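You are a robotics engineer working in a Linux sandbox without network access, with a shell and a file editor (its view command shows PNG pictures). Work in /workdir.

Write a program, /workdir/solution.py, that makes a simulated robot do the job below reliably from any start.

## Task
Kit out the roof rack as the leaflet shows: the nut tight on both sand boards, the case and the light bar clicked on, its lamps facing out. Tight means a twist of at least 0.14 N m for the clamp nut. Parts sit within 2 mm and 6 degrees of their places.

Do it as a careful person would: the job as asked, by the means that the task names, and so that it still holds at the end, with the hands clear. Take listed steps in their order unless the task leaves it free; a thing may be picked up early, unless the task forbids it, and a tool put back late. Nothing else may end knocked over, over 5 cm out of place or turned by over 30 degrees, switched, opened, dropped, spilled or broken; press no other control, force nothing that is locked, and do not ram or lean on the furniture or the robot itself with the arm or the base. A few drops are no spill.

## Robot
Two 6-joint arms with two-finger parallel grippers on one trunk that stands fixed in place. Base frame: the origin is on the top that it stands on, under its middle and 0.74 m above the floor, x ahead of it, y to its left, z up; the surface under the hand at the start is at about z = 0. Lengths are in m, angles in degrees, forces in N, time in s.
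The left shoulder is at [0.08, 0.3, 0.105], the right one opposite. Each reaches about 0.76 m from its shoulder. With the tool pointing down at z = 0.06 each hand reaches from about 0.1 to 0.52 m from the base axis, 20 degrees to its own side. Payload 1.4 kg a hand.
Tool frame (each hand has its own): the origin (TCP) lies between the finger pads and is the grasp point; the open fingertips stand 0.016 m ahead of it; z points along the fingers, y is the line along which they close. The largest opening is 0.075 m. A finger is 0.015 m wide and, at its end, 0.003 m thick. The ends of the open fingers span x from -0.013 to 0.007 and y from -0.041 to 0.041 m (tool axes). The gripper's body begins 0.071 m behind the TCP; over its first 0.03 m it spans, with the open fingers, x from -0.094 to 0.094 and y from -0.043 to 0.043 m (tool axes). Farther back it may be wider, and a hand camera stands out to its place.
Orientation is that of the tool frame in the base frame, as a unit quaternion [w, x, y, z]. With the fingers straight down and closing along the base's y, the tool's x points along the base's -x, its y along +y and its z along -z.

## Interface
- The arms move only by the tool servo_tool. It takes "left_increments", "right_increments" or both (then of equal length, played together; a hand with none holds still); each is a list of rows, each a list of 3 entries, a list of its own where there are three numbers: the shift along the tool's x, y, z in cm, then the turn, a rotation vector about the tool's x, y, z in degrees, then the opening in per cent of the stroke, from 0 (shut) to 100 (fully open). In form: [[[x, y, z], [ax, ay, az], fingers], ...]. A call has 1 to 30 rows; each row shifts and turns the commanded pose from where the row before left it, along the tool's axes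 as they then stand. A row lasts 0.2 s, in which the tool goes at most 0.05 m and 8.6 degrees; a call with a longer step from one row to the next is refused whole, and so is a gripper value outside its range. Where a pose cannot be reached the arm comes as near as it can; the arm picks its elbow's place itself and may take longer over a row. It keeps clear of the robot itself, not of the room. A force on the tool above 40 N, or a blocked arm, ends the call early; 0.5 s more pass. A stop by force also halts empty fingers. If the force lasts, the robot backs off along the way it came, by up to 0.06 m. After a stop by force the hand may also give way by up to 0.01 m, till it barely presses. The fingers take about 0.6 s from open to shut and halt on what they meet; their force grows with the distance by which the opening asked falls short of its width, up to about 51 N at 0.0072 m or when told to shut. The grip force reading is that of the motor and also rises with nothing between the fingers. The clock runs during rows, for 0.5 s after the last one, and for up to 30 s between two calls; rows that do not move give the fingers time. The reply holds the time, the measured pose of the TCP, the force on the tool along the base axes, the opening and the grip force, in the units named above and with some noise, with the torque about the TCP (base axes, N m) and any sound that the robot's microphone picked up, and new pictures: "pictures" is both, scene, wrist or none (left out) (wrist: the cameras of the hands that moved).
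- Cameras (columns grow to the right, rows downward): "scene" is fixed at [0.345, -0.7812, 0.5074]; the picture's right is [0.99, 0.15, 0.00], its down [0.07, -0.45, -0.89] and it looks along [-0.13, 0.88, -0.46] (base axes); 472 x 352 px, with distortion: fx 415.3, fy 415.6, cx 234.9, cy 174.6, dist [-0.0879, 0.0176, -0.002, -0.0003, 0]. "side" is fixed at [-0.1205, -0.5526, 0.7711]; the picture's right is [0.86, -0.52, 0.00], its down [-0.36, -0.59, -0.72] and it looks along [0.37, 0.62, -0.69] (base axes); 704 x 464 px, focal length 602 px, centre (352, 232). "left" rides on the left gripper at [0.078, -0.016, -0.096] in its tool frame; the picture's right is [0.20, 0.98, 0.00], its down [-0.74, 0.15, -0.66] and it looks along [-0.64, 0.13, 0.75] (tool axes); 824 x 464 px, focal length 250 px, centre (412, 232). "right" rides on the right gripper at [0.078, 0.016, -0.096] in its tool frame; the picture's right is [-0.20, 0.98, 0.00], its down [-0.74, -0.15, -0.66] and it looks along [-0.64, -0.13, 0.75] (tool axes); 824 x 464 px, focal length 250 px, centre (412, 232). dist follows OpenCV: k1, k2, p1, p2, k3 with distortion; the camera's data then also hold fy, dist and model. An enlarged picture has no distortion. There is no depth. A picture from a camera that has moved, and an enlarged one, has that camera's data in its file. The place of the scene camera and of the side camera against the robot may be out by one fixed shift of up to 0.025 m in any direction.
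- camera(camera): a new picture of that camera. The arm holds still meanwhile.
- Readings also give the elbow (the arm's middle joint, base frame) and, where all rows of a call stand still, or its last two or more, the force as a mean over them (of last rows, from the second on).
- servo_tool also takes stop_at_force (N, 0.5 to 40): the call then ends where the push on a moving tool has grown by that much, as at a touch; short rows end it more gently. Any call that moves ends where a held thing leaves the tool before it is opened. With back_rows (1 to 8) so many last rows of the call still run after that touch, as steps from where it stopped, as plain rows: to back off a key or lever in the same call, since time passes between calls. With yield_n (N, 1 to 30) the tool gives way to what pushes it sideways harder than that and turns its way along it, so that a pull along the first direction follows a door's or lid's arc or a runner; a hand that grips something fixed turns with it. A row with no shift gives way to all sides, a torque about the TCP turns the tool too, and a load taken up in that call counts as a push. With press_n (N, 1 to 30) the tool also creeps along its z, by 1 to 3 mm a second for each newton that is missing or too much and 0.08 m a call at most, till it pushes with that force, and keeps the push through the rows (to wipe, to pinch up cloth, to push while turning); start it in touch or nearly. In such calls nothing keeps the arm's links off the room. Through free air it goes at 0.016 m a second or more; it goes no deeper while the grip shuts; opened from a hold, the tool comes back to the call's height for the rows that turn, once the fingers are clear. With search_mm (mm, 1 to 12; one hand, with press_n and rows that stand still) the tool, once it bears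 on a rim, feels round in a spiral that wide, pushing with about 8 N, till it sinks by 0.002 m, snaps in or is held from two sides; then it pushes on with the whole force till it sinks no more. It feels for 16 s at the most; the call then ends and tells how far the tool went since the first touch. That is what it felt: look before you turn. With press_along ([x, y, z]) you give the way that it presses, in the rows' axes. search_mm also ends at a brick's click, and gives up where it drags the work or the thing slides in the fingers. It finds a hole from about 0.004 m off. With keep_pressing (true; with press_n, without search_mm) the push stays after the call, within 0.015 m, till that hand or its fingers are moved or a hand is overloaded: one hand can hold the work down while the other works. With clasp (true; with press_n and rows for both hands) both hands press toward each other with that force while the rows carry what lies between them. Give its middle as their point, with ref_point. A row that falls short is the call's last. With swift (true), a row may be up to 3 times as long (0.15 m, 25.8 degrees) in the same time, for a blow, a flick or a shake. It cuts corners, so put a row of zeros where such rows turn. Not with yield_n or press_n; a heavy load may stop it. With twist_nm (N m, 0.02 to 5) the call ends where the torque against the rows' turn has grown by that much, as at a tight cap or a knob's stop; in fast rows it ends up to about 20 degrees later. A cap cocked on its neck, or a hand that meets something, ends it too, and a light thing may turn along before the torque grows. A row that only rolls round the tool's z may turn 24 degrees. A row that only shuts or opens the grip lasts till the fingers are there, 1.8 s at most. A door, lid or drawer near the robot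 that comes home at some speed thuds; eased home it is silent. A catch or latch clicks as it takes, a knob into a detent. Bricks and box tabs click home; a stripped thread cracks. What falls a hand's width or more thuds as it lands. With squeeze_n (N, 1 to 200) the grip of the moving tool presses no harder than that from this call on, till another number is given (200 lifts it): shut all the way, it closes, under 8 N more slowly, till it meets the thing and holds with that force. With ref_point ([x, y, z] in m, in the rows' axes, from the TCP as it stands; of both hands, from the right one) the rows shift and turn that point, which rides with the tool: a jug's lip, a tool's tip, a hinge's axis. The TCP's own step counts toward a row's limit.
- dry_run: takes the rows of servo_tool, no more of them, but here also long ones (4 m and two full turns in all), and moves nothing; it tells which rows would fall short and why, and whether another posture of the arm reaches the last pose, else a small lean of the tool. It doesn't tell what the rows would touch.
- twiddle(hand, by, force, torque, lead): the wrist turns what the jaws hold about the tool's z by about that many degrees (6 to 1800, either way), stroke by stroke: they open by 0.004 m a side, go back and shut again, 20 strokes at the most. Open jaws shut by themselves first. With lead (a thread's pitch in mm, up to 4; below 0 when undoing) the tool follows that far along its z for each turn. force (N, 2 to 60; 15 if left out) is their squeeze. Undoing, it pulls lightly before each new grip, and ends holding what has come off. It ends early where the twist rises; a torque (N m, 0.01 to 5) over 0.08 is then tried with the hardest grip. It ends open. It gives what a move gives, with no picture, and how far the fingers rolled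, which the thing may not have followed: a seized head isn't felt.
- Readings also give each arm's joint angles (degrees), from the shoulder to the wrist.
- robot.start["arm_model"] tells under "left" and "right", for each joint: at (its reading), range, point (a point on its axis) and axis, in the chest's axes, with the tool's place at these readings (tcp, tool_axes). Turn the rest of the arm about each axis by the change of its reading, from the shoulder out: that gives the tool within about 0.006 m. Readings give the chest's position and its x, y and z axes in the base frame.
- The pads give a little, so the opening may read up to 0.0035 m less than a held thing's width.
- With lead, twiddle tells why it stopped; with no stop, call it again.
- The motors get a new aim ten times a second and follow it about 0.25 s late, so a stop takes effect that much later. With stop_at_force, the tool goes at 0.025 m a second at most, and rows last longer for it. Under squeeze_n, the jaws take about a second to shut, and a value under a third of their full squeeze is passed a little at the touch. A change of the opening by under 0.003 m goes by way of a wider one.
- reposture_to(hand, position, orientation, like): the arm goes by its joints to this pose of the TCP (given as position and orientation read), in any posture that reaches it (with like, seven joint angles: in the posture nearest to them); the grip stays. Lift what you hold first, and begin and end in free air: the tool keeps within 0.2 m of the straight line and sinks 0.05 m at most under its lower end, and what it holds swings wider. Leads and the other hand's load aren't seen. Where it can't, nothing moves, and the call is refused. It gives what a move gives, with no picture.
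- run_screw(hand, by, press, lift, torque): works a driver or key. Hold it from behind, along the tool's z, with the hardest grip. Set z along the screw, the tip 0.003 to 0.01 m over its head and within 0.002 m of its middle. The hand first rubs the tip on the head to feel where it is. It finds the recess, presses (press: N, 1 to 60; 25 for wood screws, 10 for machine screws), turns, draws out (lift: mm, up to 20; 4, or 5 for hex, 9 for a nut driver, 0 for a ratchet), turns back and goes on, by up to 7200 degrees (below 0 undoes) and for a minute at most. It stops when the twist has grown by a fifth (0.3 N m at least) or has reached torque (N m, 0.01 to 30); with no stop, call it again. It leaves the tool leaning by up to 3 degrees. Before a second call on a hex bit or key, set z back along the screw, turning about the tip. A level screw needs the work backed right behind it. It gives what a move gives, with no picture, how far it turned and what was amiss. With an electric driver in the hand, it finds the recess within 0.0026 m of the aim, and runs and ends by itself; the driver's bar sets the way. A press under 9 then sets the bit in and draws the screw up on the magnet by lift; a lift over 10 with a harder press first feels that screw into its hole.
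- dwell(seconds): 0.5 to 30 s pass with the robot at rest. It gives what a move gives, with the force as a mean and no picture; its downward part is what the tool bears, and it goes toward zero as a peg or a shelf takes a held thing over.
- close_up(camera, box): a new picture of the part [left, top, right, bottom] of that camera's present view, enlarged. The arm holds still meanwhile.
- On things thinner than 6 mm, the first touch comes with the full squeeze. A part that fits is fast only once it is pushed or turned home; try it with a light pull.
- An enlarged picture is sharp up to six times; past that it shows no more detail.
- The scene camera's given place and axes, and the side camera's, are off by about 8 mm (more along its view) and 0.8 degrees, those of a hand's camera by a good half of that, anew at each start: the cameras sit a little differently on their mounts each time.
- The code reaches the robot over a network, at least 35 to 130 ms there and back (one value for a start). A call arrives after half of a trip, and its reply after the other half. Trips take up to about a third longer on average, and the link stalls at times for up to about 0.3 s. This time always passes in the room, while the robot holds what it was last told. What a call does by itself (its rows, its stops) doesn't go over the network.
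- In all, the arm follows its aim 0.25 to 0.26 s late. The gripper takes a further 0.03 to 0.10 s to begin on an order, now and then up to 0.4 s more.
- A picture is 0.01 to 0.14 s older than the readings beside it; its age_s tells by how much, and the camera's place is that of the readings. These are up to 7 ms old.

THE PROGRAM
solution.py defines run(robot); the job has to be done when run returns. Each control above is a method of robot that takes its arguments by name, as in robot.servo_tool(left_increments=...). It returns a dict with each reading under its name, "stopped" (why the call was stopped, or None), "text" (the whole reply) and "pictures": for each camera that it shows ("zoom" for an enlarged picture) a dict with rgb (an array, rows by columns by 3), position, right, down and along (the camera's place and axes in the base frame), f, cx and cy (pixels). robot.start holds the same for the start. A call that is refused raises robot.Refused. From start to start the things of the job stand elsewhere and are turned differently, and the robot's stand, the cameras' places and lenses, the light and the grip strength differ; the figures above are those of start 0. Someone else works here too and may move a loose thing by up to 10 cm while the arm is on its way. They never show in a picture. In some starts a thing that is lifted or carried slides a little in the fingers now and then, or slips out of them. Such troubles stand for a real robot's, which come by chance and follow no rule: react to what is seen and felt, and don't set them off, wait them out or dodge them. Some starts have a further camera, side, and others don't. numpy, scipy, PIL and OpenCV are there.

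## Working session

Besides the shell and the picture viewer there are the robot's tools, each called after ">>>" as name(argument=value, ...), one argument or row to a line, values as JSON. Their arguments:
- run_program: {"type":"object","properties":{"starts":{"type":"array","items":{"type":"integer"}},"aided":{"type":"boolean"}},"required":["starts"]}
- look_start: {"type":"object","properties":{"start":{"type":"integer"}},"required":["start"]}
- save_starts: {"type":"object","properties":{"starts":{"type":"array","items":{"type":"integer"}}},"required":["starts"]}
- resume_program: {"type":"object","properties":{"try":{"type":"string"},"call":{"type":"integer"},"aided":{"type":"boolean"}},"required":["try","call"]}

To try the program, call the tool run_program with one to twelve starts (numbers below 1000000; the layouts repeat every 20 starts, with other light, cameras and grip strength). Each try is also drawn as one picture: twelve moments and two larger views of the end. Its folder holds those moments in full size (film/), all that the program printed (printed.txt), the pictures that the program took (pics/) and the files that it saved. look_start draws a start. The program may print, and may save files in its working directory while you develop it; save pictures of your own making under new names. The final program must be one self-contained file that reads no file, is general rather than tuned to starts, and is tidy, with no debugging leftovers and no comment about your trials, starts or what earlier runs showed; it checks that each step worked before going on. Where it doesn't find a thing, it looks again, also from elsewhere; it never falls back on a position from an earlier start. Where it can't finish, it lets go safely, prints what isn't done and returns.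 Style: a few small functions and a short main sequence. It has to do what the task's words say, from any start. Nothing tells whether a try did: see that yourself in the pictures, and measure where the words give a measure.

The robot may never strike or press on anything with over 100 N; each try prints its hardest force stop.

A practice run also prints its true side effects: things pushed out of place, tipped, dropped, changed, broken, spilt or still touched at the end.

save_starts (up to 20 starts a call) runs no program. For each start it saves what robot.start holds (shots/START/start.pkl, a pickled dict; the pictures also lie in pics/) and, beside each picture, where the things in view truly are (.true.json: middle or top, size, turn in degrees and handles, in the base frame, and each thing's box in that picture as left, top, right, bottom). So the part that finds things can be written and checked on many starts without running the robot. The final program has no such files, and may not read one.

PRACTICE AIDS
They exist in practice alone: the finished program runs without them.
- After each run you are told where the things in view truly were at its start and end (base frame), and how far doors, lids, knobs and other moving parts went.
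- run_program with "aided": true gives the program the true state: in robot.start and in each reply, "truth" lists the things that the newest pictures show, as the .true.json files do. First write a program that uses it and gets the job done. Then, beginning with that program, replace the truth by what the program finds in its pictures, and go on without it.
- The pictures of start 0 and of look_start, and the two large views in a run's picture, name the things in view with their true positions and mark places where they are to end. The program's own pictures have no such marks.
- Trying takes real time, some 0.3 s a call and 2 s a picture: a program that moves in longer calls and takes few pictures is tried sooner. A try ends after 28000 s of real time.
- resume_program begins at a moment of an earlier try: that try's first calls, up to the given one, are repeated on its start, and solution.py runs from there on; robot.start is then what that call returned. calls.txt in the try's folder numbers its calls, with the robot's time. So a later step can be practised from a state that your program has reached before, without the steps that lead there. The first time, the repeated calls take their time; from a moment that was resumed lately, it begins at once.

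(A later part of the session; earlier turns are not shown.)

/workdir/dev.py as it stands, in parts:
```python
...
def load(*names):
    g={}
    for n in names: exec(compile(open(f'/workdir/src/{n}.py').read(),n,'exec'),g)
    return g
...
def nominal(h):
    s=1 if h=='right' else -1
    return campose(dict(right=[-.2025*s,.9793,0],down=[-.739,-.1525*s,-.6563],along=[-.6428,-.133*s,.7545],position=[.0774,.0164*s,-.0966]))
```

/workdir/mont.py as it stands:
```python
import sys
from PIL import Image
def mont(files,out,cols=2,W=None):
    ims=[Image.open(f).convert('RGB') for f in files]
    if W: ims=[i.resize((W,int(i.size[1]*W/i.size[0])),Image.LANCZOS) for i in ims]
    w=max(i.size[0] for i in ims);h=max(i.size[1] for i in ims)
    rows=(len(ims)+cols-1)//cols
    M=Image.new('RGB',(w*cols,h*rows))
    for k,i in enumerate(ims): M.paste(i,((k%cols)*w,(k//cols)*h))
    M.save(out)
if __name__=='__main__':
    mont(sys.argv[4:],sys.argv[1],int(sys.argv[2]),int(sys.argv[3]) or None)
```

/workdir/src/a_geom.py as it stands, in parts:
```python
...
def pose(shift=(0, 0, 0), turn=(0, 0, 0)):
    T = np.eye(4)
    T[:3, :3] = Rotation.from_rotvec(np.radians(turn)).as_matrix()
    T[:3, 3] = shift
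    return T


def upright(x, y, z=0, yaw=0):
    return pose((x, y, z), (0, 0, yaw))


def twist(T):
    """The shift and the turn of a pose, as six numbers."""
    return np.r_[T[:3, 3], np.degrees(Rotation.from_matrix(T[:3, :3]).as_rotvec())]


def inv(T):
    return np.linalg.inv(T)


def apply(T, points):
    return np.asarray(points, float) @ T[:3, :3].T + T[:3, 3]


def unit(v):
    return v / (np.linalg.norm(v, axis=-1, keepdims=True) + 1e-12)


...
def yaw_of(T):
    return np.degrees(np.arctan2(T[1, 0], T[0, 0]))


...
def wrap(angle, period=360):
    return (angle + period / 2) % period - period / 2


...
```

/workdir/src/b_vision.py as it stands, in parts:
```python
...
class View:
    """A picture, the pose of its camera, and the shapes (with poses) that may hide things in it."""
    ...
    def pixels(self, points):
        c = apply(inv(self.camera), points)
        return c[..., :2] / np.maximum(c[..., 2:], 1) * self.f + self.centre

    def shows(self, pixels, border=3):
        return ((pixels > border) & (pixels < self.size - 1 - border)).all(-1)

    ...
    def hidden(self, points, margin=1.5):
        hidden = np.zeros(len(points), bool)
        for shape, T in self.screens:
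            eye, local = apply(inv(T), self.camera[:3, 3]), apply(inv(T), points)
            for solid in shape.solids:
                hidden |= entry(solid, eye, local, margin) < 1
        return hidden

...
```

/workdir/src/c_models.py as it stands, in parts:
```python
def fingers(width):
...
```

View /workdir/pics/a.png

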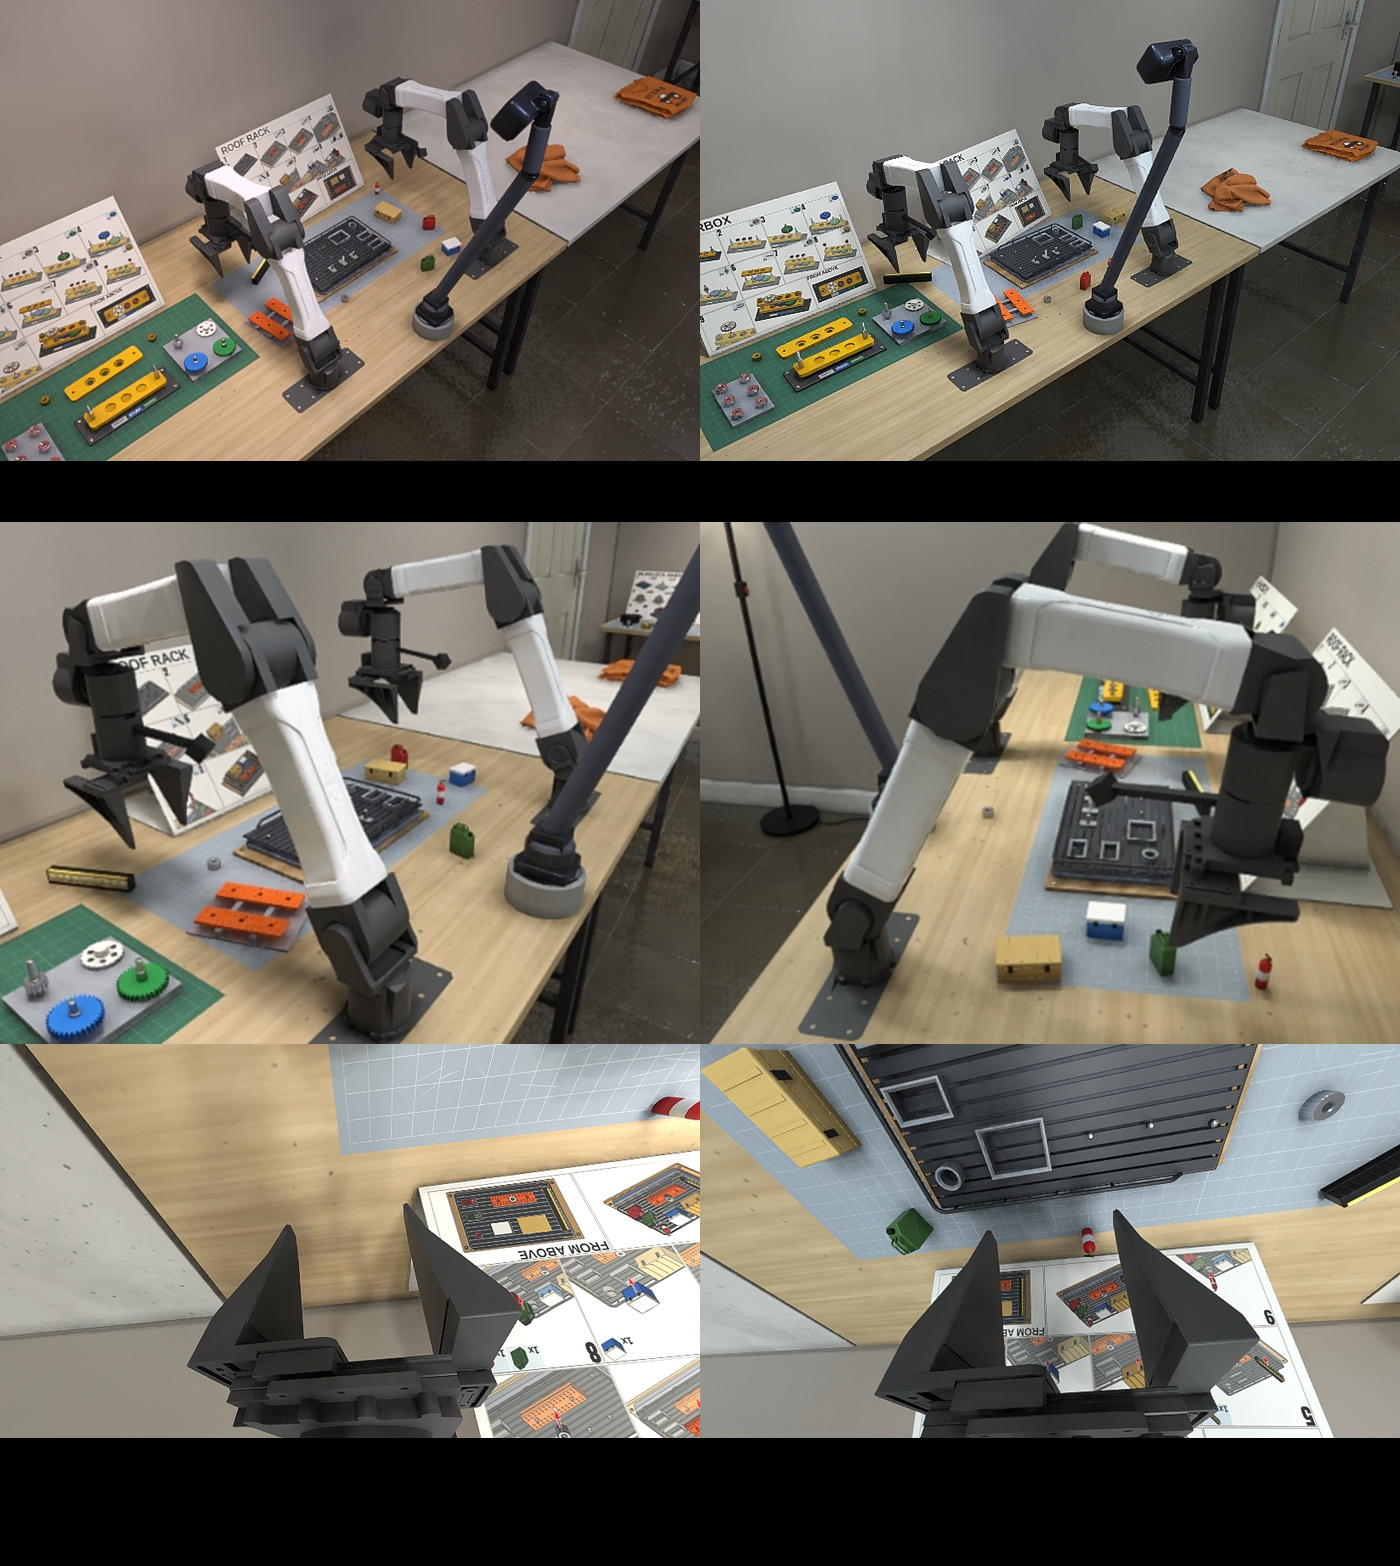

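```bash
cd /workdir && python3 - <<'E'
import pickle,numpy as np,json
st=pickle.load(open('shots/3/start.pkl','rb'))
for k,v in st['arm_model']['right'].items(): print(k,v)
print([k for k in st]); print(st['text'][:1200])
E
cat runs/005_start13/calls.txt | head -8; sed -n 1,200p runs/005_start13/solution.py | tail -32
```

```text
at [0.43, 26.31, 0.0, 73.56, 82.05, 89.56, 0.63]
range [[-148.0, 173.0], [-88.0, 118.0], [0.0, 0.0], [2.0, 175.0], [-88.0, 88.0], [2.0, 178.0], [-118.0, 118.0]]
point [[0.06, -0.3, -0.0409], [0.08, -0.2998, 0.0], [0.08, -0.2998, 0.0], [0.197, -0.299, 0.2367], [0.4487, -0.2971, 0.2538], [0.4857, -0.2968, 0.1785], [0.445, -0.2969, 0.1446]]
axis [[0.0, 0.0, 1.0], [-0.0074, 1.0, 0.0], [0.0, 0.0, 0.0], [-0.0074, 1.0, 0.0], [-0.0074, 1.0, 0.0], [-0.9994, -0.0074, 0.0336], [-0.0336, 0.0074, -0.9994]]
slides [False, False, False, False, False, False, False]
tcp [0.3966, -0.2958, 0.0151]
tool_axes [[-0.9994, 0.0035, 0.0336], [0.0037, 1.0, 0.0073], [-0.0336, 0.0074, -0.9994]]
['stopped', 'text', 'time', 'left_position', 'left_orientation', 'left_wrist_force', 'left_torque', 'left_width', 'left_grasp_force', 'left_joint angles', 'left_elbow', 'right_position', 'right_orientation', 'right_wrist_force', 'right_torque', 'right_width', 'right_grasp_force', 'right_joint angles', 'right_elbow', 'chest position', 'chest axes', 'pictures', 'arm_model']
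time: 0.0
left_position: [0.3973, 0.2951, 0.1133]
left_orientation: [-0.008, -0.002, 1.0, -0.004]
left_wrist_force: [-0.2, -0.2, 0.3]
left_torque: [0.0, 0.0, 0.0]
left_width: 0.0749
left_grasp_force: 0.2
left_joint angles: [0.5, 25.3, 0.0, 76.4, 79.2, 89.6, 0.7]
left_elbow: [0.1931, 0.2967, 0.3428]
right_position: [0.3964, -0.2957, 0.1202]
right_orientation: [-0.017, 0.002, 1.0, 0.003]
right_wrist_force: [-0.4, 0.0, 0.1]
right_torque: [-0.02, 0.01, -0.03]
right_width: 0.0747
right_grasp_force: 0.1
right_joint angles: [0.4, 26.3, 0.0, 73.6, 82.1, 89.6, 0.6]
right_elbow: [0.1974, -0.2981, 0.3395]
chest position: [-0.0, -0.0, 0.1051]
chest axes: [[1.0, 0.0, 0.0], [0.0, 1.0, 0.0], [0.0, 0.0, 1.0]]
1 2.1 s servo_tool
2 2.9 s servo_tool
3 3.7 s servo_tool
4 4.5 s servo_tool
5 5.3 s servo_tool
6 6.1 s servo_tool
7 6.8 s servo_tool
8 7.6 s servo_tool
        return rows
    def go(s,p,R,**kw):
        rows=s.rows(p,R)
        for i in range(0,len(rows),30):
            o=s.r.servo_tool(**{s.side+'_increments':rows[i:i+30]},**kw)
        s.p=np.array(p,float);s.R=R;s.last=o
        print(s.side,'cmd',np.round(p,4),'got',o[s.side+'_position'],'dR',np.round(np.degrees(Rot.from_matrix(R.T@qR(o[s.side+'_orientation'])).as_rotvec()),2),'F',o[s.side+'_wrist_force'],o['stopped'],o[s.side+'_joint angles'])
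        return o
import pickle,time
def run(robot):
    A=Arm(robot,'right'); log=[]
    def go(p,R,tag,extra=None):
        rows=A.rows(p,R)
        if extra: rows=rows+extra
        o=robot.servo_tool(right_increments=rows); A.p=np.array(p,float);A.R=R
        log.append((tag,A.p.copy(),R.copy(),{k:v for k,v in o.items() if k!='pictures'}))
        print(tag,np.round((np.array(o['right_position'])-A.p)*1000,1),np.round(np.degrees(Rot.from_matrix(qR(o['right_orientation'])@R.T).as_rotvec()),2),o['right_wrist_force'],o['right_joint angles'],o['time'])
    p=np.array([0.32,-0.12,0.09]);R=down(0)
    go(p,R,'start')
    for i in range(3): go(p,R,'zero')
    for ax in (0,1,2):
        for sg,n in ((1,6),(-1,10),(1,4)):
            for i in range(n):
                p=p+np.eye(3)[ax]*sg*0.001; go(p,R,f'ax{ax} {sg:+d}')
    for ax in (0,1,2):
      for amp in (0.8,):
        d=np.eye(3)[ax]
        go(p+d*0.02,R,'away')
        go(p,R,'back')
        go(p-d*0.02,R,'away')
        go(p,R,'back')
    pickle.dump(log,open('log.pkl','wb'))
```

```bash
cd /workdir && python3 - <<'E'
import re
s=open('src/a_geom.py').read()
s=s.replace('''    T[:3, :3] = Rotation.from_rotvec(np.radians(turn)).as_matrix()
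    T[:3, 3] = shift
    return T
''','''    T[:3, :3], T[:3, 3] = cv2.Rodrigues(np.radians(turn))[0], shift
    return T


def rigid(axes, metres):
    T = np.eye(4)
    T[:3, :3], T[:3, 3] = Rotation.from_matrix(axes).as_matrix(), np.multiply(metres, 1000)
    return T
''')
open('src/a_geom.py','w').write(s)
E
cat > src/d_arm.py <<'E'


# -------------------------------------------------------------------- arms

DOWN = pose(turn=(0, 180, 0))
STROKE = 75
MOVING = [0, 1, 3, 4, 5, 6]


class Trouble(Exception):
    """A step did not work."""


class Arm:
    """One arm with its gripper and camera."""

    def __init__(self, robot, side):
        self.robot, self.side, self.reading, self.opening = robot, side, robot.start, STROKE
        model, chest = robot.start["arm_model"][side], robot.start["chest position"]
        self.zero, self.limits, points, axes = (np.array(model[k])[MOVING] for k in ("at", "range", "point", "axis"))
        self.points, self.axes = (points + chest) * 1000, unit(axes)
        self.at_zero = rigid(np.transpose(model["tool_axes"]), np.add(model["tcp"], chest))
        self.base, self.inward = self.points[0, :2], -np.sign(self.points[0, 1])

    def read(self, name):
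        return np.array(self.reading[f"{self.side}_{name}"])

    @property
    def tool(self):
        return rigid(Rotation.from_quat(np.roll(self.read("orientation"), -1)).as_matrix(), self.read("position"))

    @property
    def joints(self):
        return self.read("joint angles")[MOVING]

    @property
    def width(self):
        return self.read("width") * 1000

    def forward(self, joints):
        """The tool's pose at these joint angles, and how it moves with each of them."""
        T, points, axes = np.eye(4), [], []
        for point, axis, angle in zip(self.points, self.axes, joints - self.zero):
            points.append(apply(T, point))
            axes.append(T[:3, :3] @ axis)
            turn = pose(turn=axis * angle)
            turn[:3, 3] = point - turn[:3, :3] @ point
            T = T @ turn
        T = T @ self.at_zero
        return T, np.c_[np.radians(np.cross(axes, T[:3, 3] - points)), axes].T

    def bearing(self, point):
        return np.degrees(np.arctan2(*(point[:2] - self.base)[::-1]))

    def solve(self, T, margin=3):
        """The joint angles for a pose of the tool; None if it is out of reach."""
        bearing = self.bearing(T[:3, 3])
        joints = np.r_[bearing, self.zero[1:5], wrap(bearing - yaw_of(T @ DOWN))]
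        for _ in range(20):
            now, slopes = self.forward(joints)
            error = np.r_[T[:3, 3] - now[:3, 3], twist(T @ inv(now))[3:]]
            if np.abs(error).max() < .02:
                return joints if (np.abs(joints - self.limits.mean(1)) < np.ptp(self.limits, axis=1) / 2 - margin).all() else None
            step = np.linalg.solve(slopes.T @ slopes + 1e-3 * np.eye(6), slopes.T @ error)
            joints = joints + step * min(1, 30 / np.abs(step).max())

    def polar(self, bearing, radius, z, roll=0, lean=0):
        """A pose of the tool about the arm's base; the bearing and the roll count inward."""
        swing = upright(*self.base, 0, bearing * self.inward)
        return swing @ pose((radius, 0, z), (0, -lean, 0)) @ upright(0, 0, 0, roll * self.inward) @ DOWN

    def rows(self, poses, stride=40):
        rows, before = [], self.tool
        for after in poses:
            move = twist(inv(before) @ after)
            n = 1 + int(max(np.linalg.norm(move[:3]) / stride, np.linalg.norm(move[3:]) / 8))
            for i in range(n):
                shift = move[:3] / n @ pose(turn=move[3:] * i / n)[:3, :3]
                rows.append([list(shift / 10), list(move[3:] / n), 100 * self.opening / STROKE])
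            before = after
        return rows

    def follow(self, poses, stride=40, **options):
        """Takes the tool through the poses, and tells why it was stopped, if it was."""
        rows = self.rows(poses, stride)
        for i in range(0, len(rows), 30):
            self.reading = self.robot.servo_tool(**{self.side + "_increments": rows[i:i + 30]}, **options)
            if self.reading["stopped"]:
                return self.reading["stopped"]

    def path(self, *stations):
        """The tool's poses as the joints turn evenly from one station to the next."""
        poses = []
        for before, after in zip((self.joints, *stations), stations):
            n = 1 + int(np.abs((after - before) * (1, 1.3, 1.3, 1, 1, 1)).max() / 7)
            poses += [self.forward(joints)[0] for joints in np.linspace(before, after, n + 1)[1:]]
        return poses
E
cat > t6.py <<'E'
from dev import *
g=load('a_geom','b_vision','c_models','d_arm');globals().update(g)
class R: start=pickle.load(open('shots/3/start.pkl','rb'))
A=Arm(R,'right');X=nominal('right');pic=R.start['pictures']['right']
P=np.array([(x,y,15) for x in range(-100,620,20) for y in range(-620,120,20)],float)
r=np.linalg.norm(P[:,:2]-A.base,axis=1);P=P[(r>120)&(r<570)&((P[:,1]>-300)|(P[:,0]>40))&(np.hypot(P[:,0],P[:,1])>70)&((P[:,1]<0)|(P[:,0]>0))]
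C={}
import time;t=time.time()
for b in range(-75,136,15):
  for rad in(150,200,250,300):
    for roll in(-110,-75,0,75,110):
      for lean in(0,15,30):
        for z in(210,190,170,150):
            T=A.polar(b,rad,z,roll,lean);q=A.solve(T)
            if q is not None: break
        else: continue
        body=apply(T,[(0,0,0),(-94,0,-60),(90,0,-100),(0,60,-60),(0,-60,-60)])
        if (np.hypot(np.maximum(body[:,0],0),body[:,1])<110).any() or body[:,0].max()>440: continue
        v=View(pic,T@X,[(fingers(75),T)]);d=P-v.camera[:3,3];D=np.linalg.norm(d,axis=1)
        ok=v.shows(v.pixels(P),25)&~v.hidden(P,6)&(-d[:,2]/D>np.cos(np.radians(52)))
        C[b,rad,z,roll,lean]=ok
print(len(C),time.time()-t,len(P))
cov=np.zeros(len(P))
for i in range(10):
    k=max(C,key=lambda k:(C[k]*.25**cov).sum());cov+=C[k];print(k,C[k].sum(),(cov>0).mean().round(2),(cov>1).mean().round(2))
E
python3 t6.py
```

```text
620 23.918628454208374 996
(-15, 250, 210, 75, 15) 329 0.33 0.0
(45, 250, 210, 75, 15) 308 0.59 0.05
(-30, 200, 210, -110, 15) 280 0.76 0.14
(15, 300, 210, 75, 15) 319 0.86 0.3
(-15, 300, 210, -75, 15) 304 0.89 0.53
(60, 250, 210, 75, 15) 265 0.93 0.66
(-30, 200, 210, 0, 15) 276 0.96 0.72
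(45, 250, 210, -110, 15) 311 0.97 0.8
(-30, 300, 210, 0, 15) 247 0.98 0.85
(90, 150, 170, 75, 15) 140 0.99 0.88
```

```bash
cd /workdir && cat > build.sh <<'E'
#!/bin/bash
# usage: build.sh file... ; concatenates into solution.py
cat "$@" > /workdir/solution.py; python3 -c "import ast;ast.parse(open('/workdir/solution.py').read())"; wc -l /workdir/solution.py
E
chmod +x build.sh; cat > x_survey.py <<'E'

import pickle
def run(robot):
    log=[('start',robot.start)]
    for side in('right','left'):
        A=Arm(robot,side)
        for b,r,roll in((-15,250,0),(45,250,-100),(45,250,0),(15,280,75),(45,250,75),(75,190,75),(-15,250,75),(-15,280,-75),(-35,220,-110)):
            s=A.follow(A.path(A.solve(A.polar(b,r,210 if r>200 else 190,roll,15))),pictures='wrist')
            if s: print(side,b,s)
            log.append(((side,b,r,roll),A.reading))
    pickle.dump(log,open('log.pkl','wb'))
E
./build.sh src/a_geom.py src/d_arm.py x_survey.py; python3 - <<'E'
from dev import *
g=load('a_geom','d_arm');globals().update(g)
class R: start=pickle.load(open('shots/3/start.pkl','rb'))
A=Arm(R,'left')
for b,r,roll in((-15,250,0),(45,250,-100),(45,250,0),(15,280,75),(45,250,75),(75,190,75),(-15,250,75),(-15,280,-75),(-35,220,-110)):
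    print(A.solve(A.polar(b,r,210 if r>200 else 190,roll,15)))
E
```

```text
245 /workdir/solution.py
[-1.49875314e+01 -5.84639242e+00  8.97356001e+01  8.11065807e+01
  8.99983255e+01  1.17891292e-02]
[ 32.75886632 -16.08749371 101.00243173  80.40301805  86.84852222
  88.16571175]
[ 4.50125325e+01 -5.84593212e+00  8.97350834e+01  8.11069463e+01
  8.99984098e+01  1.18847302e-02]
None
None
None
[ -3.96369747 -12.09811327  96.91632277  80.44367741  92.83643872
 -64.33124707]
None
None
```

>>> run_program(
  starts=[21,22,25,26,28,32,37,39],
  aided=true,
)

```text
start 21: the program crashed; ended at 33 s after 12 calls; force stops 0; side effects: none; picture: runs/009_start21/film.png
truly, at the start (base frame, m): sand board middle [0.359, 0.194, 0.017], turned 24.0 degrees; sand board middle [0.383, 0.141, 0.017], turned 24.0 degrees; model jerry can middle [0.123, -0.074, 0.024], turned -71.0 degrees; model jerry can middle [0.176, -0.122, 0.024], turned -145.0 degrees; model extinguisher middle [0.321, -0.295, 0.022], turned -17.0 degrees; model cool box middle [0.168, -0.294, 0.016], turned 161.0 degrees; clamp nut middle [0.212, 0.04, 0.006], turned -69.0 degrees; model cargo case middle [0.458, -0.079, 0.015], turned 71.0 degrees; light bar middle [0.582, 0.203, 0.011], turned -52.0 degrees; spur gear middle [0.351, 0.322, 0.02], turned -90.0 degrees; input gear middle [0.351, 0.398, 0.032], turned -90.0 degrees; gear block middle [0.313, 0.36, 0.006], turned -90.0 degrees; output gear middle [0.275, 0.322, 0.027], turned -90.0 degrees; board rest middle [0.371, 0.167, 0.007], turned 24.0 degrees; thumb nut middle [0.423, 0.43, 0.006], turned -90.0 degrees; idler gear middle [0.275, 0.398, 0.027], turned -90.0 degrees
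truly, at the end (base frame, m): sand board middle [0.359, 0.194, 0.017], turned 24.0 degrees; sand board middle [0.383, 0.141, 0.017], turned 24.0 degrees; model jerry can middle [0.123, -0.074, 0.024], turned -71.0 degrees; model jerry can middle [0.176, -0.122, 0.024], turned -145.0 degrees; model extinguisher middle [0.321, -0.295, 0.022], turned -17.0 degrees; model cool box middle [0.168, -0.294, 0.016], turned 161.0 degrees; clamp nut middle [0.212, 0.04, 0.006], turned -69.0 degrees; model cargo case middle [0.458, -0.079, 0.015], turned 71.0 degrees; light bar middle [0.582, 0.203, 0.011], turned -52.0 degrees; board rest middle [0.371, 0.167, 0.007], turned 24.0 degrees; output gear middle [0.275, 0.322, 0.027], turned -90.0 degrees; spur gear middle [0.351, 0.322, 0.02], turned -90.0 degrees; gear block middle [0.313, 0.36, 0.006], turned -90.0 degrees; idler gear middle [0.275, 0.398, 0.027], turned -90.0 degrees; input gear middle [0.351, 0.398, 0.032], turned -90.0 degrees; thumb nut middle [0.423, 0.43, 0.006], turned -90.0 degrees
Traceback (most recent call last):
  File "solution.py", line 242, in run
    s=A.follow(A.path(A.solve(A.polar(b,r,210 if r>200 else 190,roll,15))),pictures='wrist')
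               ~~~~~~^^^^^^^^^^^^^^^^^^^^^^^^^^^^^^^^^^^^^^^^^^^^^^^^^^^^^
  File "solution.py", line 232, in path
    n = 1 + int(np.abs((after - before) * (1, 1.3, 1.3, 1, 1, 1)).max() / 7)
                        ~~~~~~^~~~~~~~
TypeError: unsupported operand type(s) for -: 'NoneType' and 'float'

start 22: the program crashed; ended at 34 s after 12 calls; force stops 0; side effects: none; picture: runs/009_start22/film.png
truly, at the start (base frame, m): sand board middle [0.26, 0.261, 0.017], turned -5.0 degrees; sand board middle [0.256, 0.204, 0.017], turned -5.0 degrees; model jerry can middle [0.095, -0.123, 0.024], turned -157.0 degrees; model jerry can middle [-0.069, -0.139, 0.024], turned -109.0 degrees; model extinguisher middle [0.375, 0.007, 0.022], turned -66.0 degrees; model cool box middle [0.176, -0.214, 0.016], turned 94.0 degrees; clamp nut middle [0.117, 0.151, 0.006], turned 61.0 degrees; model cargo case middle [0.271, -0.287, 0.015], turned 95.0 degrees; light bar middle [0.372, 0.189, 0.011], turned -19.0 degrees; board rest middle [0.258, 0.232, 0.007], turned -5.0 degrees; spur gear middle [0.251, 0.422, 0.02], turned -90.0 degrees; input gear middle [0.251, 0.498, 0.032], turned -90.0 degrees; thumb nut middle [0.323, 0.53, 0.006], turned -90.0 degrees; gear block middle [0.213, 0.46, 0.006], turned -90.0 degrees; output gear middle [0.175, 0.422, 0.027], turned -90.0 degrees; idler gear middle [0.175, 0.498, 0.027], turned -90.0 degrees
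truly, at the end (base frame, m): sand board middle [0.26, 0.261, 0.017], turned -5.0 degrees; sand board middle [0.256, 0.204, 0.017], turned -5.0 degrees; model jerry can middle [0.095, -0.123, 0.024], turned -157.0 degrees; model jerry can middle [-0.069, -0.139, 0.024], turned -109.0 degrees; model extinguisher middle [0.375, 0.007, 0.022], turned -66.0 degrees; model cool box middle [0.176, -0.214, 0.016], turned 94.0 degrees; clamp nut middle [0.117, 0.151, 0.006], turned 61.0 degrees; model cargo case middle [0.271, -0.287, 0.015], turned 95.0 degrees; light bar middle [0.372, 0.189, 0.011], turned -19.0 degrees; board rest middle [0.258, 0.232, 0.007], turned -5.0 degrees; roof rack leaflet middle [0.52, -0.002, 0.133], turned -88.0 degrees; spur gear middle [0.251, 0.422, 0.02], turned -90.0 degrees; output gear middle [0.175, 0.422, 0.027], turned -90.0 degrees; gear block middle [0.213, 0.46, 0.006], turned -90.0 degrees; orange t-shirt middle [0.1, -0.753, 0.026]; idler gear middle [0.175, 0.498, 0.027], turned -90.0 degrees
Traceback (most recent call last):
  File "solution.py", line 242, in run
    s=A.follow(A.path(A.solve(A.polar(b,r,210 if r>200 else 190,roll,15))),pictures='wrist')
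               ~~~~~~^^^^^^^^^^^^^^^^^^^^^^^^^^^^^^^^^^^^^^^^^^^^^^^^^^^^^
  File "solution.py", line 232, in path
    n = 1 + int(np.abs((after - before) * (1, 1.3, 1.3, 1, 1, 1)).max() / 7)
                        ~~~~~~^~~~~~~~
TypeError: unsupported operand type(s) for -: 'NoneType' and 'float'

start 25: the program crashed; ended at 33 s after 12 calls; force stops 0; side effects: none; picture: runs/009_start25/film.png
truly, at the start (base frame, m): sand board middle [0.172, -0.045, 0.017], turned -24.0 degrees; sand board middle [0.149, -0.098, 0.017], turned -24.0 degrees; model jerry can middle [0.216, -0.54, 0.024], turned -79.0 degrees; model jerry can middle [0.436, -0.468, 0.024], turned 13.0 degrees; model extinguisher middle [0.483, -0.269, 0.022], turned -101.0 degrees; model cool box middle [0.127, -0.455, 0.016], turned 50.0 degrees; clamp nut middle [0.381, -0.078, 0.006], turned -12.0 degrees; model cargo case middle [0.314, -0.499, 0.015], turned 6.0 degrees; light bar middle [0.427, 0.023, 0.011], turned -137.0 degrees; top plate middle [0.405, 0.36, 0.005], turned -87.0 degrees; thumb nut middle [0.423, 0.23, 0.006], turned -90.0 degrees; input gear middle [0.351, 0.198, 0.032], turned -90.0 degrees; idler gear middle [0.275, 0.198, 0.027], turned -90.0 degrees; gear block middle [0.313, 0.16, 0.006], turned -90.0 degrees; gearbox leaflet middle [0.594, 0.36, 0.133], turned -90.0 degrees; spur gear middle [0.351, 0.122, 0.02], turned -90.0 degrees
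truly, at the end (base frame, m): sand board middle [0.172, -0.045, 0.017], turned -24.0 degrees; sand board middle [0.149, -0.098, 0.017], turned -24.0 degrees; model jerry can middle [0.216, -0.54, 0.024], turned -79.0 degrees; model jerry can middle [0.436, -0.468, 0.024], turned 13.0 degrees; model extinguisher middle [0.483, -0.269, 0.022], turned -101.0 degrees; model cool box middle [0.127, -0.455, 0.016], turned 50.0 degrees; clamp nut middle [0.381, -0.078, 0.006], turned -12.0 degrees; model cargo case middle [0.314, -0.499, 0.015], turned 6.0 degrees; light bar middle [0.427, 0.023, 0.011], turned -137.0 degrees; output gear middle [0.275, 0.122, 0.027], turned -90.0 degrees; idler gear middle [0.275, 0.198, 0.027], turned -90.0 degrees; gear block middle [0.313, 0.16, 0.006], turned -90.0 degrees; input gear middle [0.351, 0.198, 0.032], turned -90.0 degrees; spur gear middle [0.351, 0.122, 0.02], turned -90.0 degrees; thumb nut middle [0.423, 0.23, 0.006], turned -90.0 degrees; board rest middle [0.16, -0.072, 0.007], turned -24.0 degrees
Traceback (most recent call last):
  File "solution.py", line 242, in run
    s=A.follow(A.path(A.solve(A.polar(b,r,210 if r>200 else 190,roll,15))),pictures='wrist')
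               ~~~~~~^^^^^^^^^^^^^^^^^^^^^^^^^^^^^^^^^^^^^^^^^^^^^^^^^^^^^
  File "solution.py", line 232, in path
    n = 1 + int(np.abs((after - before) * (1, 1.3, 1.3, 1, 1, 1)).max() / 7)
                        ~~~~~~^~~~~~~~
TypeError: unsupported operand type(s) for -: 'NoneType' and 'float'

start 26: the program crashed; ended at 33 s after 12 calls; force stops 0; side effects: none; picture: runs/009_start26/film.png
truly, at the start (base frame, m): sand board middle [0.322, 0.272, 0.017], turned -10.0 degrees; sand board middle [0.312, 0.214, 0.017], turned -10.0 degrees; model jerry can middle [0.077, -0.114, 0.024], turned 79.0 degrees; model jerry can middle [0.423, -0.189, 0.024], turned -39.0 degrees; model extinguisher middle [0.234, -0.19, 0.022], turned -40.0 degrees; model cool box middle [0.435, -0.294, 0.016], turned 28.0 degrees; clamp nut middle [0.435, 0.216, 0.006], turned 88.0 degrees; model cargo case middle [0.341, -0.237, 0.015], turned -89.0 degrees; light bar middle [0.561, 0.266, 0.011], turned 93.0 degrees; board rest middle [0.317, 0.243, 0.007], turned -10.0 degrees; spur gear middle [0.351, 0.422, 0.02], turned -90.0 degrees; output gear middle [0.275, 0.422, 0.027], turned -90.0 degrees; gear block middle [0.313, 0.46, 0.006], turned -90.0 degrees; input gear middle [0.351, 0.498, 0.032], turned -90.0 degrees; idler gear middle [0.275, 0.498, 0.027], turned -90.0 degrees; thumb nut middle [0.423, 0.53, 0.006], turned -90.0 degrees
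truly, at the end (base frame, m): sand board middle [0.322, 0.272, 0.017], turned -10.0 degrees; sand board middle [0.312, 0.214, 0.017], turned -10.0 degrees; model jerry can middle [0.077, -0.114, 0.024], turned 79.0 degrees; model jerry can middle [0.423, -0.189, 0.024], turned -39.0 degrees; model extinguisher middle [0.234, -0.19, 0.022], turned -40.0 degrees; model cool box middle [0.435, -0.294, 0.016], turned 28.0 degrees; clamp nut middle [0.435, 0.216, 0.006], turned 88.0 degrees; model cargo case middle [0.341, -0.237, 0.015], turned -89.0 degrees; light bar middle [0.561, 0.266, 0.011], turned 93.0 degrees; board rest middle [0.317, 0.243, 0.007], turned -10.0 degrees; orange t-shirt middle [0.2, -0.753, 0.026]; output gear middle [0.275, 0.422, 0.027], turned -90.0 degrees; spur gear middle [0.351, 0.422, 0.02], turned -90.0 degrees; roof rack leaflet middle [0.591, -0.029, 0.133], turned -84.0 degrees; gear block middle [0.313, 0.46, 0.006], turned -90.0 degrees; idler gear middle [0.275, 0.498, 0.027], turned -90.0 degrees
Traceback (most recent call last):
  File "solution.py", line 242, in run
    s=A.follow(A.path(A.solve(A.polar(b,r,210 if r>200 else 190,roll,15))),pictures='wrist')
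               ~~~~~~^^^^^^^^^^^^^^^^^^^^^^^^^^^^^^^^^^^^^^^^^^^^^^^^^^^^^
  File "solution.py", line 232, in path
    n = 1 + int(np.abs((after - before) * (1, 1.3, 1.3, 1, 1, 1)).max() / 7)
                        ~~~~~~^~~~~~~~
TypeError: unsupported operand type(s) for -: 'NoneType' and 'float'

start 28: the program crashed; ended at 33 s after 12 calls; force stops 0; side effects: none; picture: runs/009_start28/film.png
truly, at the start (base frame, m): sand board middle [0.39, 0.214, 0.017], turned 3.0 degrees; sand board middle [0.394, 0.156, 0.017], turned 3.0 degrees; model jerry can middle [0.402, -0.414, 0.024], turned 78.0 degrees; model jerry can middle [0.145, -0.27, 0.024], turned -85.0 degrees; model extinguisher middle [0.24, -0.293, 0.022], turned -22.0 degrees; model cool box middle [0.372, -0.325, 0.016], turned -179.0 degrees; clamp nut middle [0.13, -0.044, 0.006], turned 12.0 degrees; model cargo case middle [0.13, -0.198, 0.015], turned -4.0 degrees; light bar middle [0.453, -0.018, 0.011], turned -7.0 degrees; spur gear middle [0.351, 0.322, 0.02], turned -90.0 degrees; input gear middle [0.351, 0.398, 0.032], turned -90.0 degrees; gear block middle [0.313, 0.36, 0.006], turned -90.0 degrees; board rest middle [0.392, 0.185, 0.007], turned 3.0 degrees; output gear middle [0.275, 0.322, 0.027], turned -90.0 degrees; thumb nut middle [0.423, 0.43, 0.006], turned -90.0 degrees; idler gear middle [0.275, 0.398, 0.027], turned -90.0 degrees
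truly, at the end (base frame, m): sand board middle [0.39, 0.214, 0.017], turned 3.0 degrees; sand board middle [0.394, 0.156, 0.017], turned 3.0 degrees; model jerry can middle [0.402, -0.414, 0.024], turned 78.0 degrees; model jerry can middle [0.145, -0.27, 0.024], turned -85.0 degrees; model extinguisher middle [0.24, -0.293, 0.022], turned -22.0 degrees; model cool box middle [0.372, -0.325, 0.016], turned -179.0 degrees; clamp nut middle [0.13, -0.044, 0.006], turned 12.0 degrees; model cargo case middle [0.13, -0.198, 0.015], turned -4.0 degrees; light bar middle [0.453, -0.018, 0.011], turned -7.0 degrees; board rest middle [0.392, 0.185, 0.007], turned 3.0 degrees; output gear middle [0.275, 0.322, 0.027], turned -90.0 degrees; spur gear middle [0.351, 0.322, 0.02], turned -90.0 degrees; gear block middle [0.313, 0.36, 0.006], turned -90.0 degrees; idler gear middle [0.275, 0.398, 0.027], turned -90.0 degrees; input gear middle [0.351, 0.398, 0.032], turned -90.0 degrees; thumb nut middle [0.423, 0.43, 0.006], turned -90.0 degrees
Traceback (most recent call last):
  File "solution.py", line 242, in run
    s=A.follow(A.path(A.solve(A.polar(b,r,210 if r>200 else 190,roll,15))),pictures='wrist')
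               ~~~~~~^^^^^^^^^^^^^^^^^^^^^^^^^^^^^^^^^^^^^^^^^^^^^^^^^^^^^
  File "solution.py", line 232, in path
    n = 1 + int(np.abs((after - before) * (1, 1.3, 1.3, 1, 1, 1)).max() / 7)
                        ~~~~~~^~~~~~~~
TypeError: unsupported operand type(s) for -: 'NoneType' and 'float'

start 32: the program crashed; ended at 34 s after 12 calls; force stops 0; side effects: none; picture: runs/009_start32/film.png
truly, at the start (base frame, m): sand board middle [0.255, 0.419, 0.017], turned -21.0 degrees; sand board middle [0.234, 0.365, 0.017], turned -21.0 degrees; model jerry can middle [0.06, -0.113, 0.024], turned 6.0 degrees; model jerry can middle [0.46, 0.063, 0.024], turned 150.0 degrees; model extinguisher middle [0.286, -0.202, 0.022], turned -175.0 degrees; model cool box middle [0.406, -0.27, 0.016], turned -158.0 degrees; clamp nut middle [0.234, 0.275, 0.006], turned 57.0 degrees; model cargo case middle [0.461, -0.121, 0.015], turned 1.0 degrees; light bar middle [0.465, 0.222, 0.011], turned 155.0 degrees; board rest middle [0.244, 0.392, 0.007], turned -21.0 degrees; spur gear middle [0.351, 0.522, 0.02], turned -90.0 degrees; roof rack leaflet middle [0.62, 0.146, 0.133], turned -91.0 degrees; output gear middle [0.275, 0.522, 0.027], turned -90.0 degrees; gear block middle [0.313, 0.56, 0.006], turned -90.0 degrees; input gear middle [0.351, 0.598, 0.032], turned -90.0 degrees; idler gear middle [0.275, 0.598, 0.027], turned -90.0 degrees
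truly, at the end (base frame, m): sand board middle [0.255, 0.419, 0.017], turned -21.0 degrees; sand board middle [0.234, 0.365, 0.017], turned -21.0 degrees; model jerry can middle [0.06, -0.113, 0.024], turned 6.0 degrees; model jerry can middle [0.46, 0.063, 0.024], turned 150.0 degrees; model extinguisher middle [0.286, -0.202, 0.022], turned -175.0 degrees; model cool box middle [0.406, -0.27, 0.016], turned -158.0 degrees; clamp nut middle [0.234, 0.275, 0.006], turned 57.0 degrees; model cargo case middle [0.461, -0.121, 0.015], turned 1.0 degrees; light bar middle [0.465, 0.222, 0.011], turned 155.0 degrees; orange t-shirt middle [0.2, -0.653, 0.026]; board rest middle [0.244, 0.392, 0.007], turned -21.0 degrees; roof rack leaflet middle [0.62, 0.146, 0.133], turned -91.0 degrees
Traceback (most recent call last):
  File "solution.py", line 242, in run
    s=A.follow(A.path(A.solve(A.polar(b,r,210 if r>200 else 190,roll,15))),pictures='wrist')
               ~~~~~~^^^^^^^^^^^^^^^^^^^^^^^^^^^^^^^^^^^^^^^^^^^^^^^^^^^^^
  File "solution.py", line 232, in path
    n = 1 + int(np.abs((after - before) * (1, 1.3, 1.3, 1, 1, 1)).max() / 7)
                        ~~~~~~^~~~~~~~
TypeError: unsupported operand type(s) for -: 'NoneType' and 'float'

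start 37: the program crashed; ended at 32 s after 12 calls; force stops 0; side effects: none; picture: runs/009_start37/film.png
truly, at the start (base frame, m): sand board middle [0.216, 0.361, 0.017], turned 10.0 degrees; sand board middle [0.227, 0.304, 0.017], turned 10.0 degrees; model jerry can middle [0.177, 0.008, 0.024], turned -57.0 degrees; model jerry can middle [0.236, -0.126, 0.024], turned 94.0 degrees; model extinguisher middle [0.191, -0.212, 0.022], turned 119.0 degrees; model cool box middle [0.33, -0.148, 0.016], turned 12.0 degrees; clamp nut middle [0.425, 0.371, 0.006], turned -37.0 degrees; model cargo case middle [0.121, 0.088, 0.015], turned 141.0 degrees; light bar middle [0.562, 0.376, 0.011], turned 78.0 degrees; spur gear middle [0.351, 0.472, 0.02], turned -90.0 degrees; board rest middle [0.222, 0.332, 0.007], turned 10.0 degrees; output gear middle [0.275, 0.472, 0.027], turned -90.0 degrees; gear block middle [0.313, 0.51, 0.006], turned -90.0 degrees; input gear middle [0.351, 0.548, 0.032], turned -90.0 degrees; idler gear middle [0.275, 0.548, 0.027], turned -90.0 degrees; thumb nut middle [0.423, 0.58, 0.006], turned -90.0 degrees
truly, at the end (base frame, m): sand board middle [0.216, 0.361, 0.017], turned 10.0 degrees; sand board middle [0.227, 0.304, 0.017], turned 10.0 degrees; model jerry can middle [0.177, 0.008, 0.024], turned -57.0 degrees; model jerry can middle [0.236, -0.126, 0.024], turned 94.0 degrees; model extinguisher middle [0.191, -0.212, 0.022], turned 119.0 degrees; model cool box middle [0.33, -0.148, 0.016], turned 12.0 degrees; clamp nut middle [0.425, 0.371, 0.006], turned -37.0 degrees; model cargo case middle [0.121, 0.088, 0.015], turned 141.0 degrees; light bar middle [0.562, 0.376, 0.011], turned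 78.0 degrees; board rest middle [0.222, 0.332, 0.007], turned 10.0 degrees; orange t-shirt middle [0.2, -0.703, 0.026]; output gear middle [0.275, 0.472, 0.027], turned -90.0 degrees; spur gear middle [0.351, 0.472, 0.02], turned -90.0 degrees; roof rack leaflet middle [0.611, 0.013, 0.133], turned -89.0 degrees; gear block middle [0.313, 0.51, 0.006], turned -90.0 degrees
Traceback (most recent call last):
  File "solution.py", line 242, in run
    s=A.follow(A.path(A.solve(A.polar(b,r,210 if r>200 else 190,roll,15))),pictures='wrist')
               ~~~~~~^^^^^^^^^^^^^^^^^^^^^^^^^^^^^^^^^^^^^^^^^^^^^^^^^^^^^
  File "solution.py", line 232, in path
    n = 1 + int(np.abs((after - before) * (1, 1.3, 1.3, 1, 1, 1)).max() / 7)
                        ~~~~~~^~~~~~~~
TypeError: unsupported operand type(s) for -: 'NoneType' and 'float'

start 39: the program crashed; ended at 33 s after 12 calls; force stops 0; side effects: none; picture: runs/009_start39/film.png
truly, at the start (base frame, m): sand board middle [0.395, 0.101, 0.017], turned -10.0 degrees; sand board middle [0.385, 0.044, 0.017], turned -10.0 degrees; model jerry can middle [0.23, -0.468, 0.024], turned 161.0 degrees; model jerry can middle [0.199, -0.088, 0.024], turned 44.0 degrees; model extinguisher middle [0.433, -0.2, 0.022], turned -32.0 degrees; model cool box middle [0.112, -0.48, 0.016], turned 169.0 degrees; clamp nut middle [0.486, -0.243, 0.006], turned 148.0 degrees; model cargo case middle [0.374, -0.394, 0.015], turned 175.0 degrees; light bar middle [0.496, -0.009, 0.011], turned 179.0 degrees; input gear middle [0.351, 0.298, 0.032], turned -90.0 degrees; thumb nut middle [0.423, 0.33, 0.006], turned -90.0 degrees; spur gear middle [0.351, 0.222, 0.02], turned -90.0 degrees; gear block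 middle [0.313, 0.26, 0.006], turned -90.0 degrees; idler gear middle [0.275, 0.298, 0.027], turned -90.0 degrees; output gear middle [0.275, 0.222, 0.027], turned -90.0 degrees; top plate middle [0.405, 0.46, 0.005], turned -87.0 degrees
truly, at the end (base frame, m): sand board middle [0.395, 0.101, 0.017], turned -10.0 degrees; sand board middle [0.385, 0.044, 0.017], turned -10.0 degrees; model jerry can middle [0.23, -0.468, 0.024], turned 161.0 degrees; model jerry can middle [0.199, -0.088, 0.024], turned 44.0 degrees; model extinguisher middle [0.433, -0.2, 0.022], turned -32.0 degrees; model cool box middle [0.112, -0.48, 0.016], turned 169.0 degrees; clamp nut middle [0.486, -0.243, 0.006], turned 148.0 degrees; model cargo case middle [0.374, -0.394, 0.015], turned 175.0 degrees; light bar middle [0.496, -0.009, 0.011], turned 179.0 degrees; output gear middle [0.275, 0.222, 0.027], turned -90.0 degrees; spur gear middle [0.351, 0.222, 0.02], turned -90.0 degrees; idler gear middle [0.275, 0.298, 0.027], turned -90.0 degrees; gear block middle [0.313, 0.26, 0.006], turned -90.0 degrees; board rest middle [0.39, 0.073, 0.007], turned -10.0 degrees; input gear middle [0.351, 0.298, 0.032], turned -90.0 degrees; thumb nut middle [0.423, 0.33, 0.006], turned -90.0 degrees
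Traceback (most recent call last):
  File "solution.py", line 242, in run
    s=A.follow(A.path(A.solve(A.polar(b,r,210 if r>200 else 190,roll,15))),pictures='wrist')
               ~~~~~~^^^^^^^^^^^^^^^^^^^^^^^^^^^^^^^^^^^^^^^^^^^^^^^^^^^^^
  File "solution.py", line 232, in path
    n = 1 + int(np.abs((after - before) * (1, 1.3, 1.3, 1, 1, 1)).max() / 7)
                        ~~~~~~^~~~~~~~
TypeError: unsupported operand type(s) for -: 'NoneType' and 'float'
```

```bash
cd /workdir && python3 - <<'E'
s=open('src/d_arm.py').read()
s=s.replace("joints = np.r_[bearing, self.zero[1:5], wrap(bearing - yaw_of(T @ DOWN))]","joints = np.r_[bearing * self.axes[0, 2], self.zero[1:5], wrap(yaw_of(T @ DOWN) - bearing) * self.axes[5, 2]]")
open('src/d_arm.py','w').write(s)
E
ls runs/009_start22/pics | tr '\n' ' '; cat runs/009_start22/pics/001_right.json; python3 mont.py pics/a.png 3 620 runs/009_start22/pics/00[1-9]_right.png runs/009_start22/pics/01?_left.png
```

```text
000_left.json 000_left.png 000_right.json 000_right.png 000_scene.json 000_scene.png 000_side.json 000_side.png 001_right.json 001_right.png 002_right.json 002_right.png 004_right.json 004_right.png 005_right.json 005_right.png 007_right.json 007_right.png 008_right.json 008_right.png 009_right.json 009_right.png 011_right.json 011_right.png 012_right.json 012_right.png 014_left.json 014_left.png 015_left.json 015_left.png 017_left.json 017_left.png {"position": [0.2115, -0.3217, 0.2825], "right": [0.4427, 0.8951, 0.0531], "down": [0.4868, -0.2897, 0.8241], "along": [0.753, -0.3391, -0.5639], "f": 250.3, "cx": 412.0, "cy": 232.0, "age_s": 0.055}
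```

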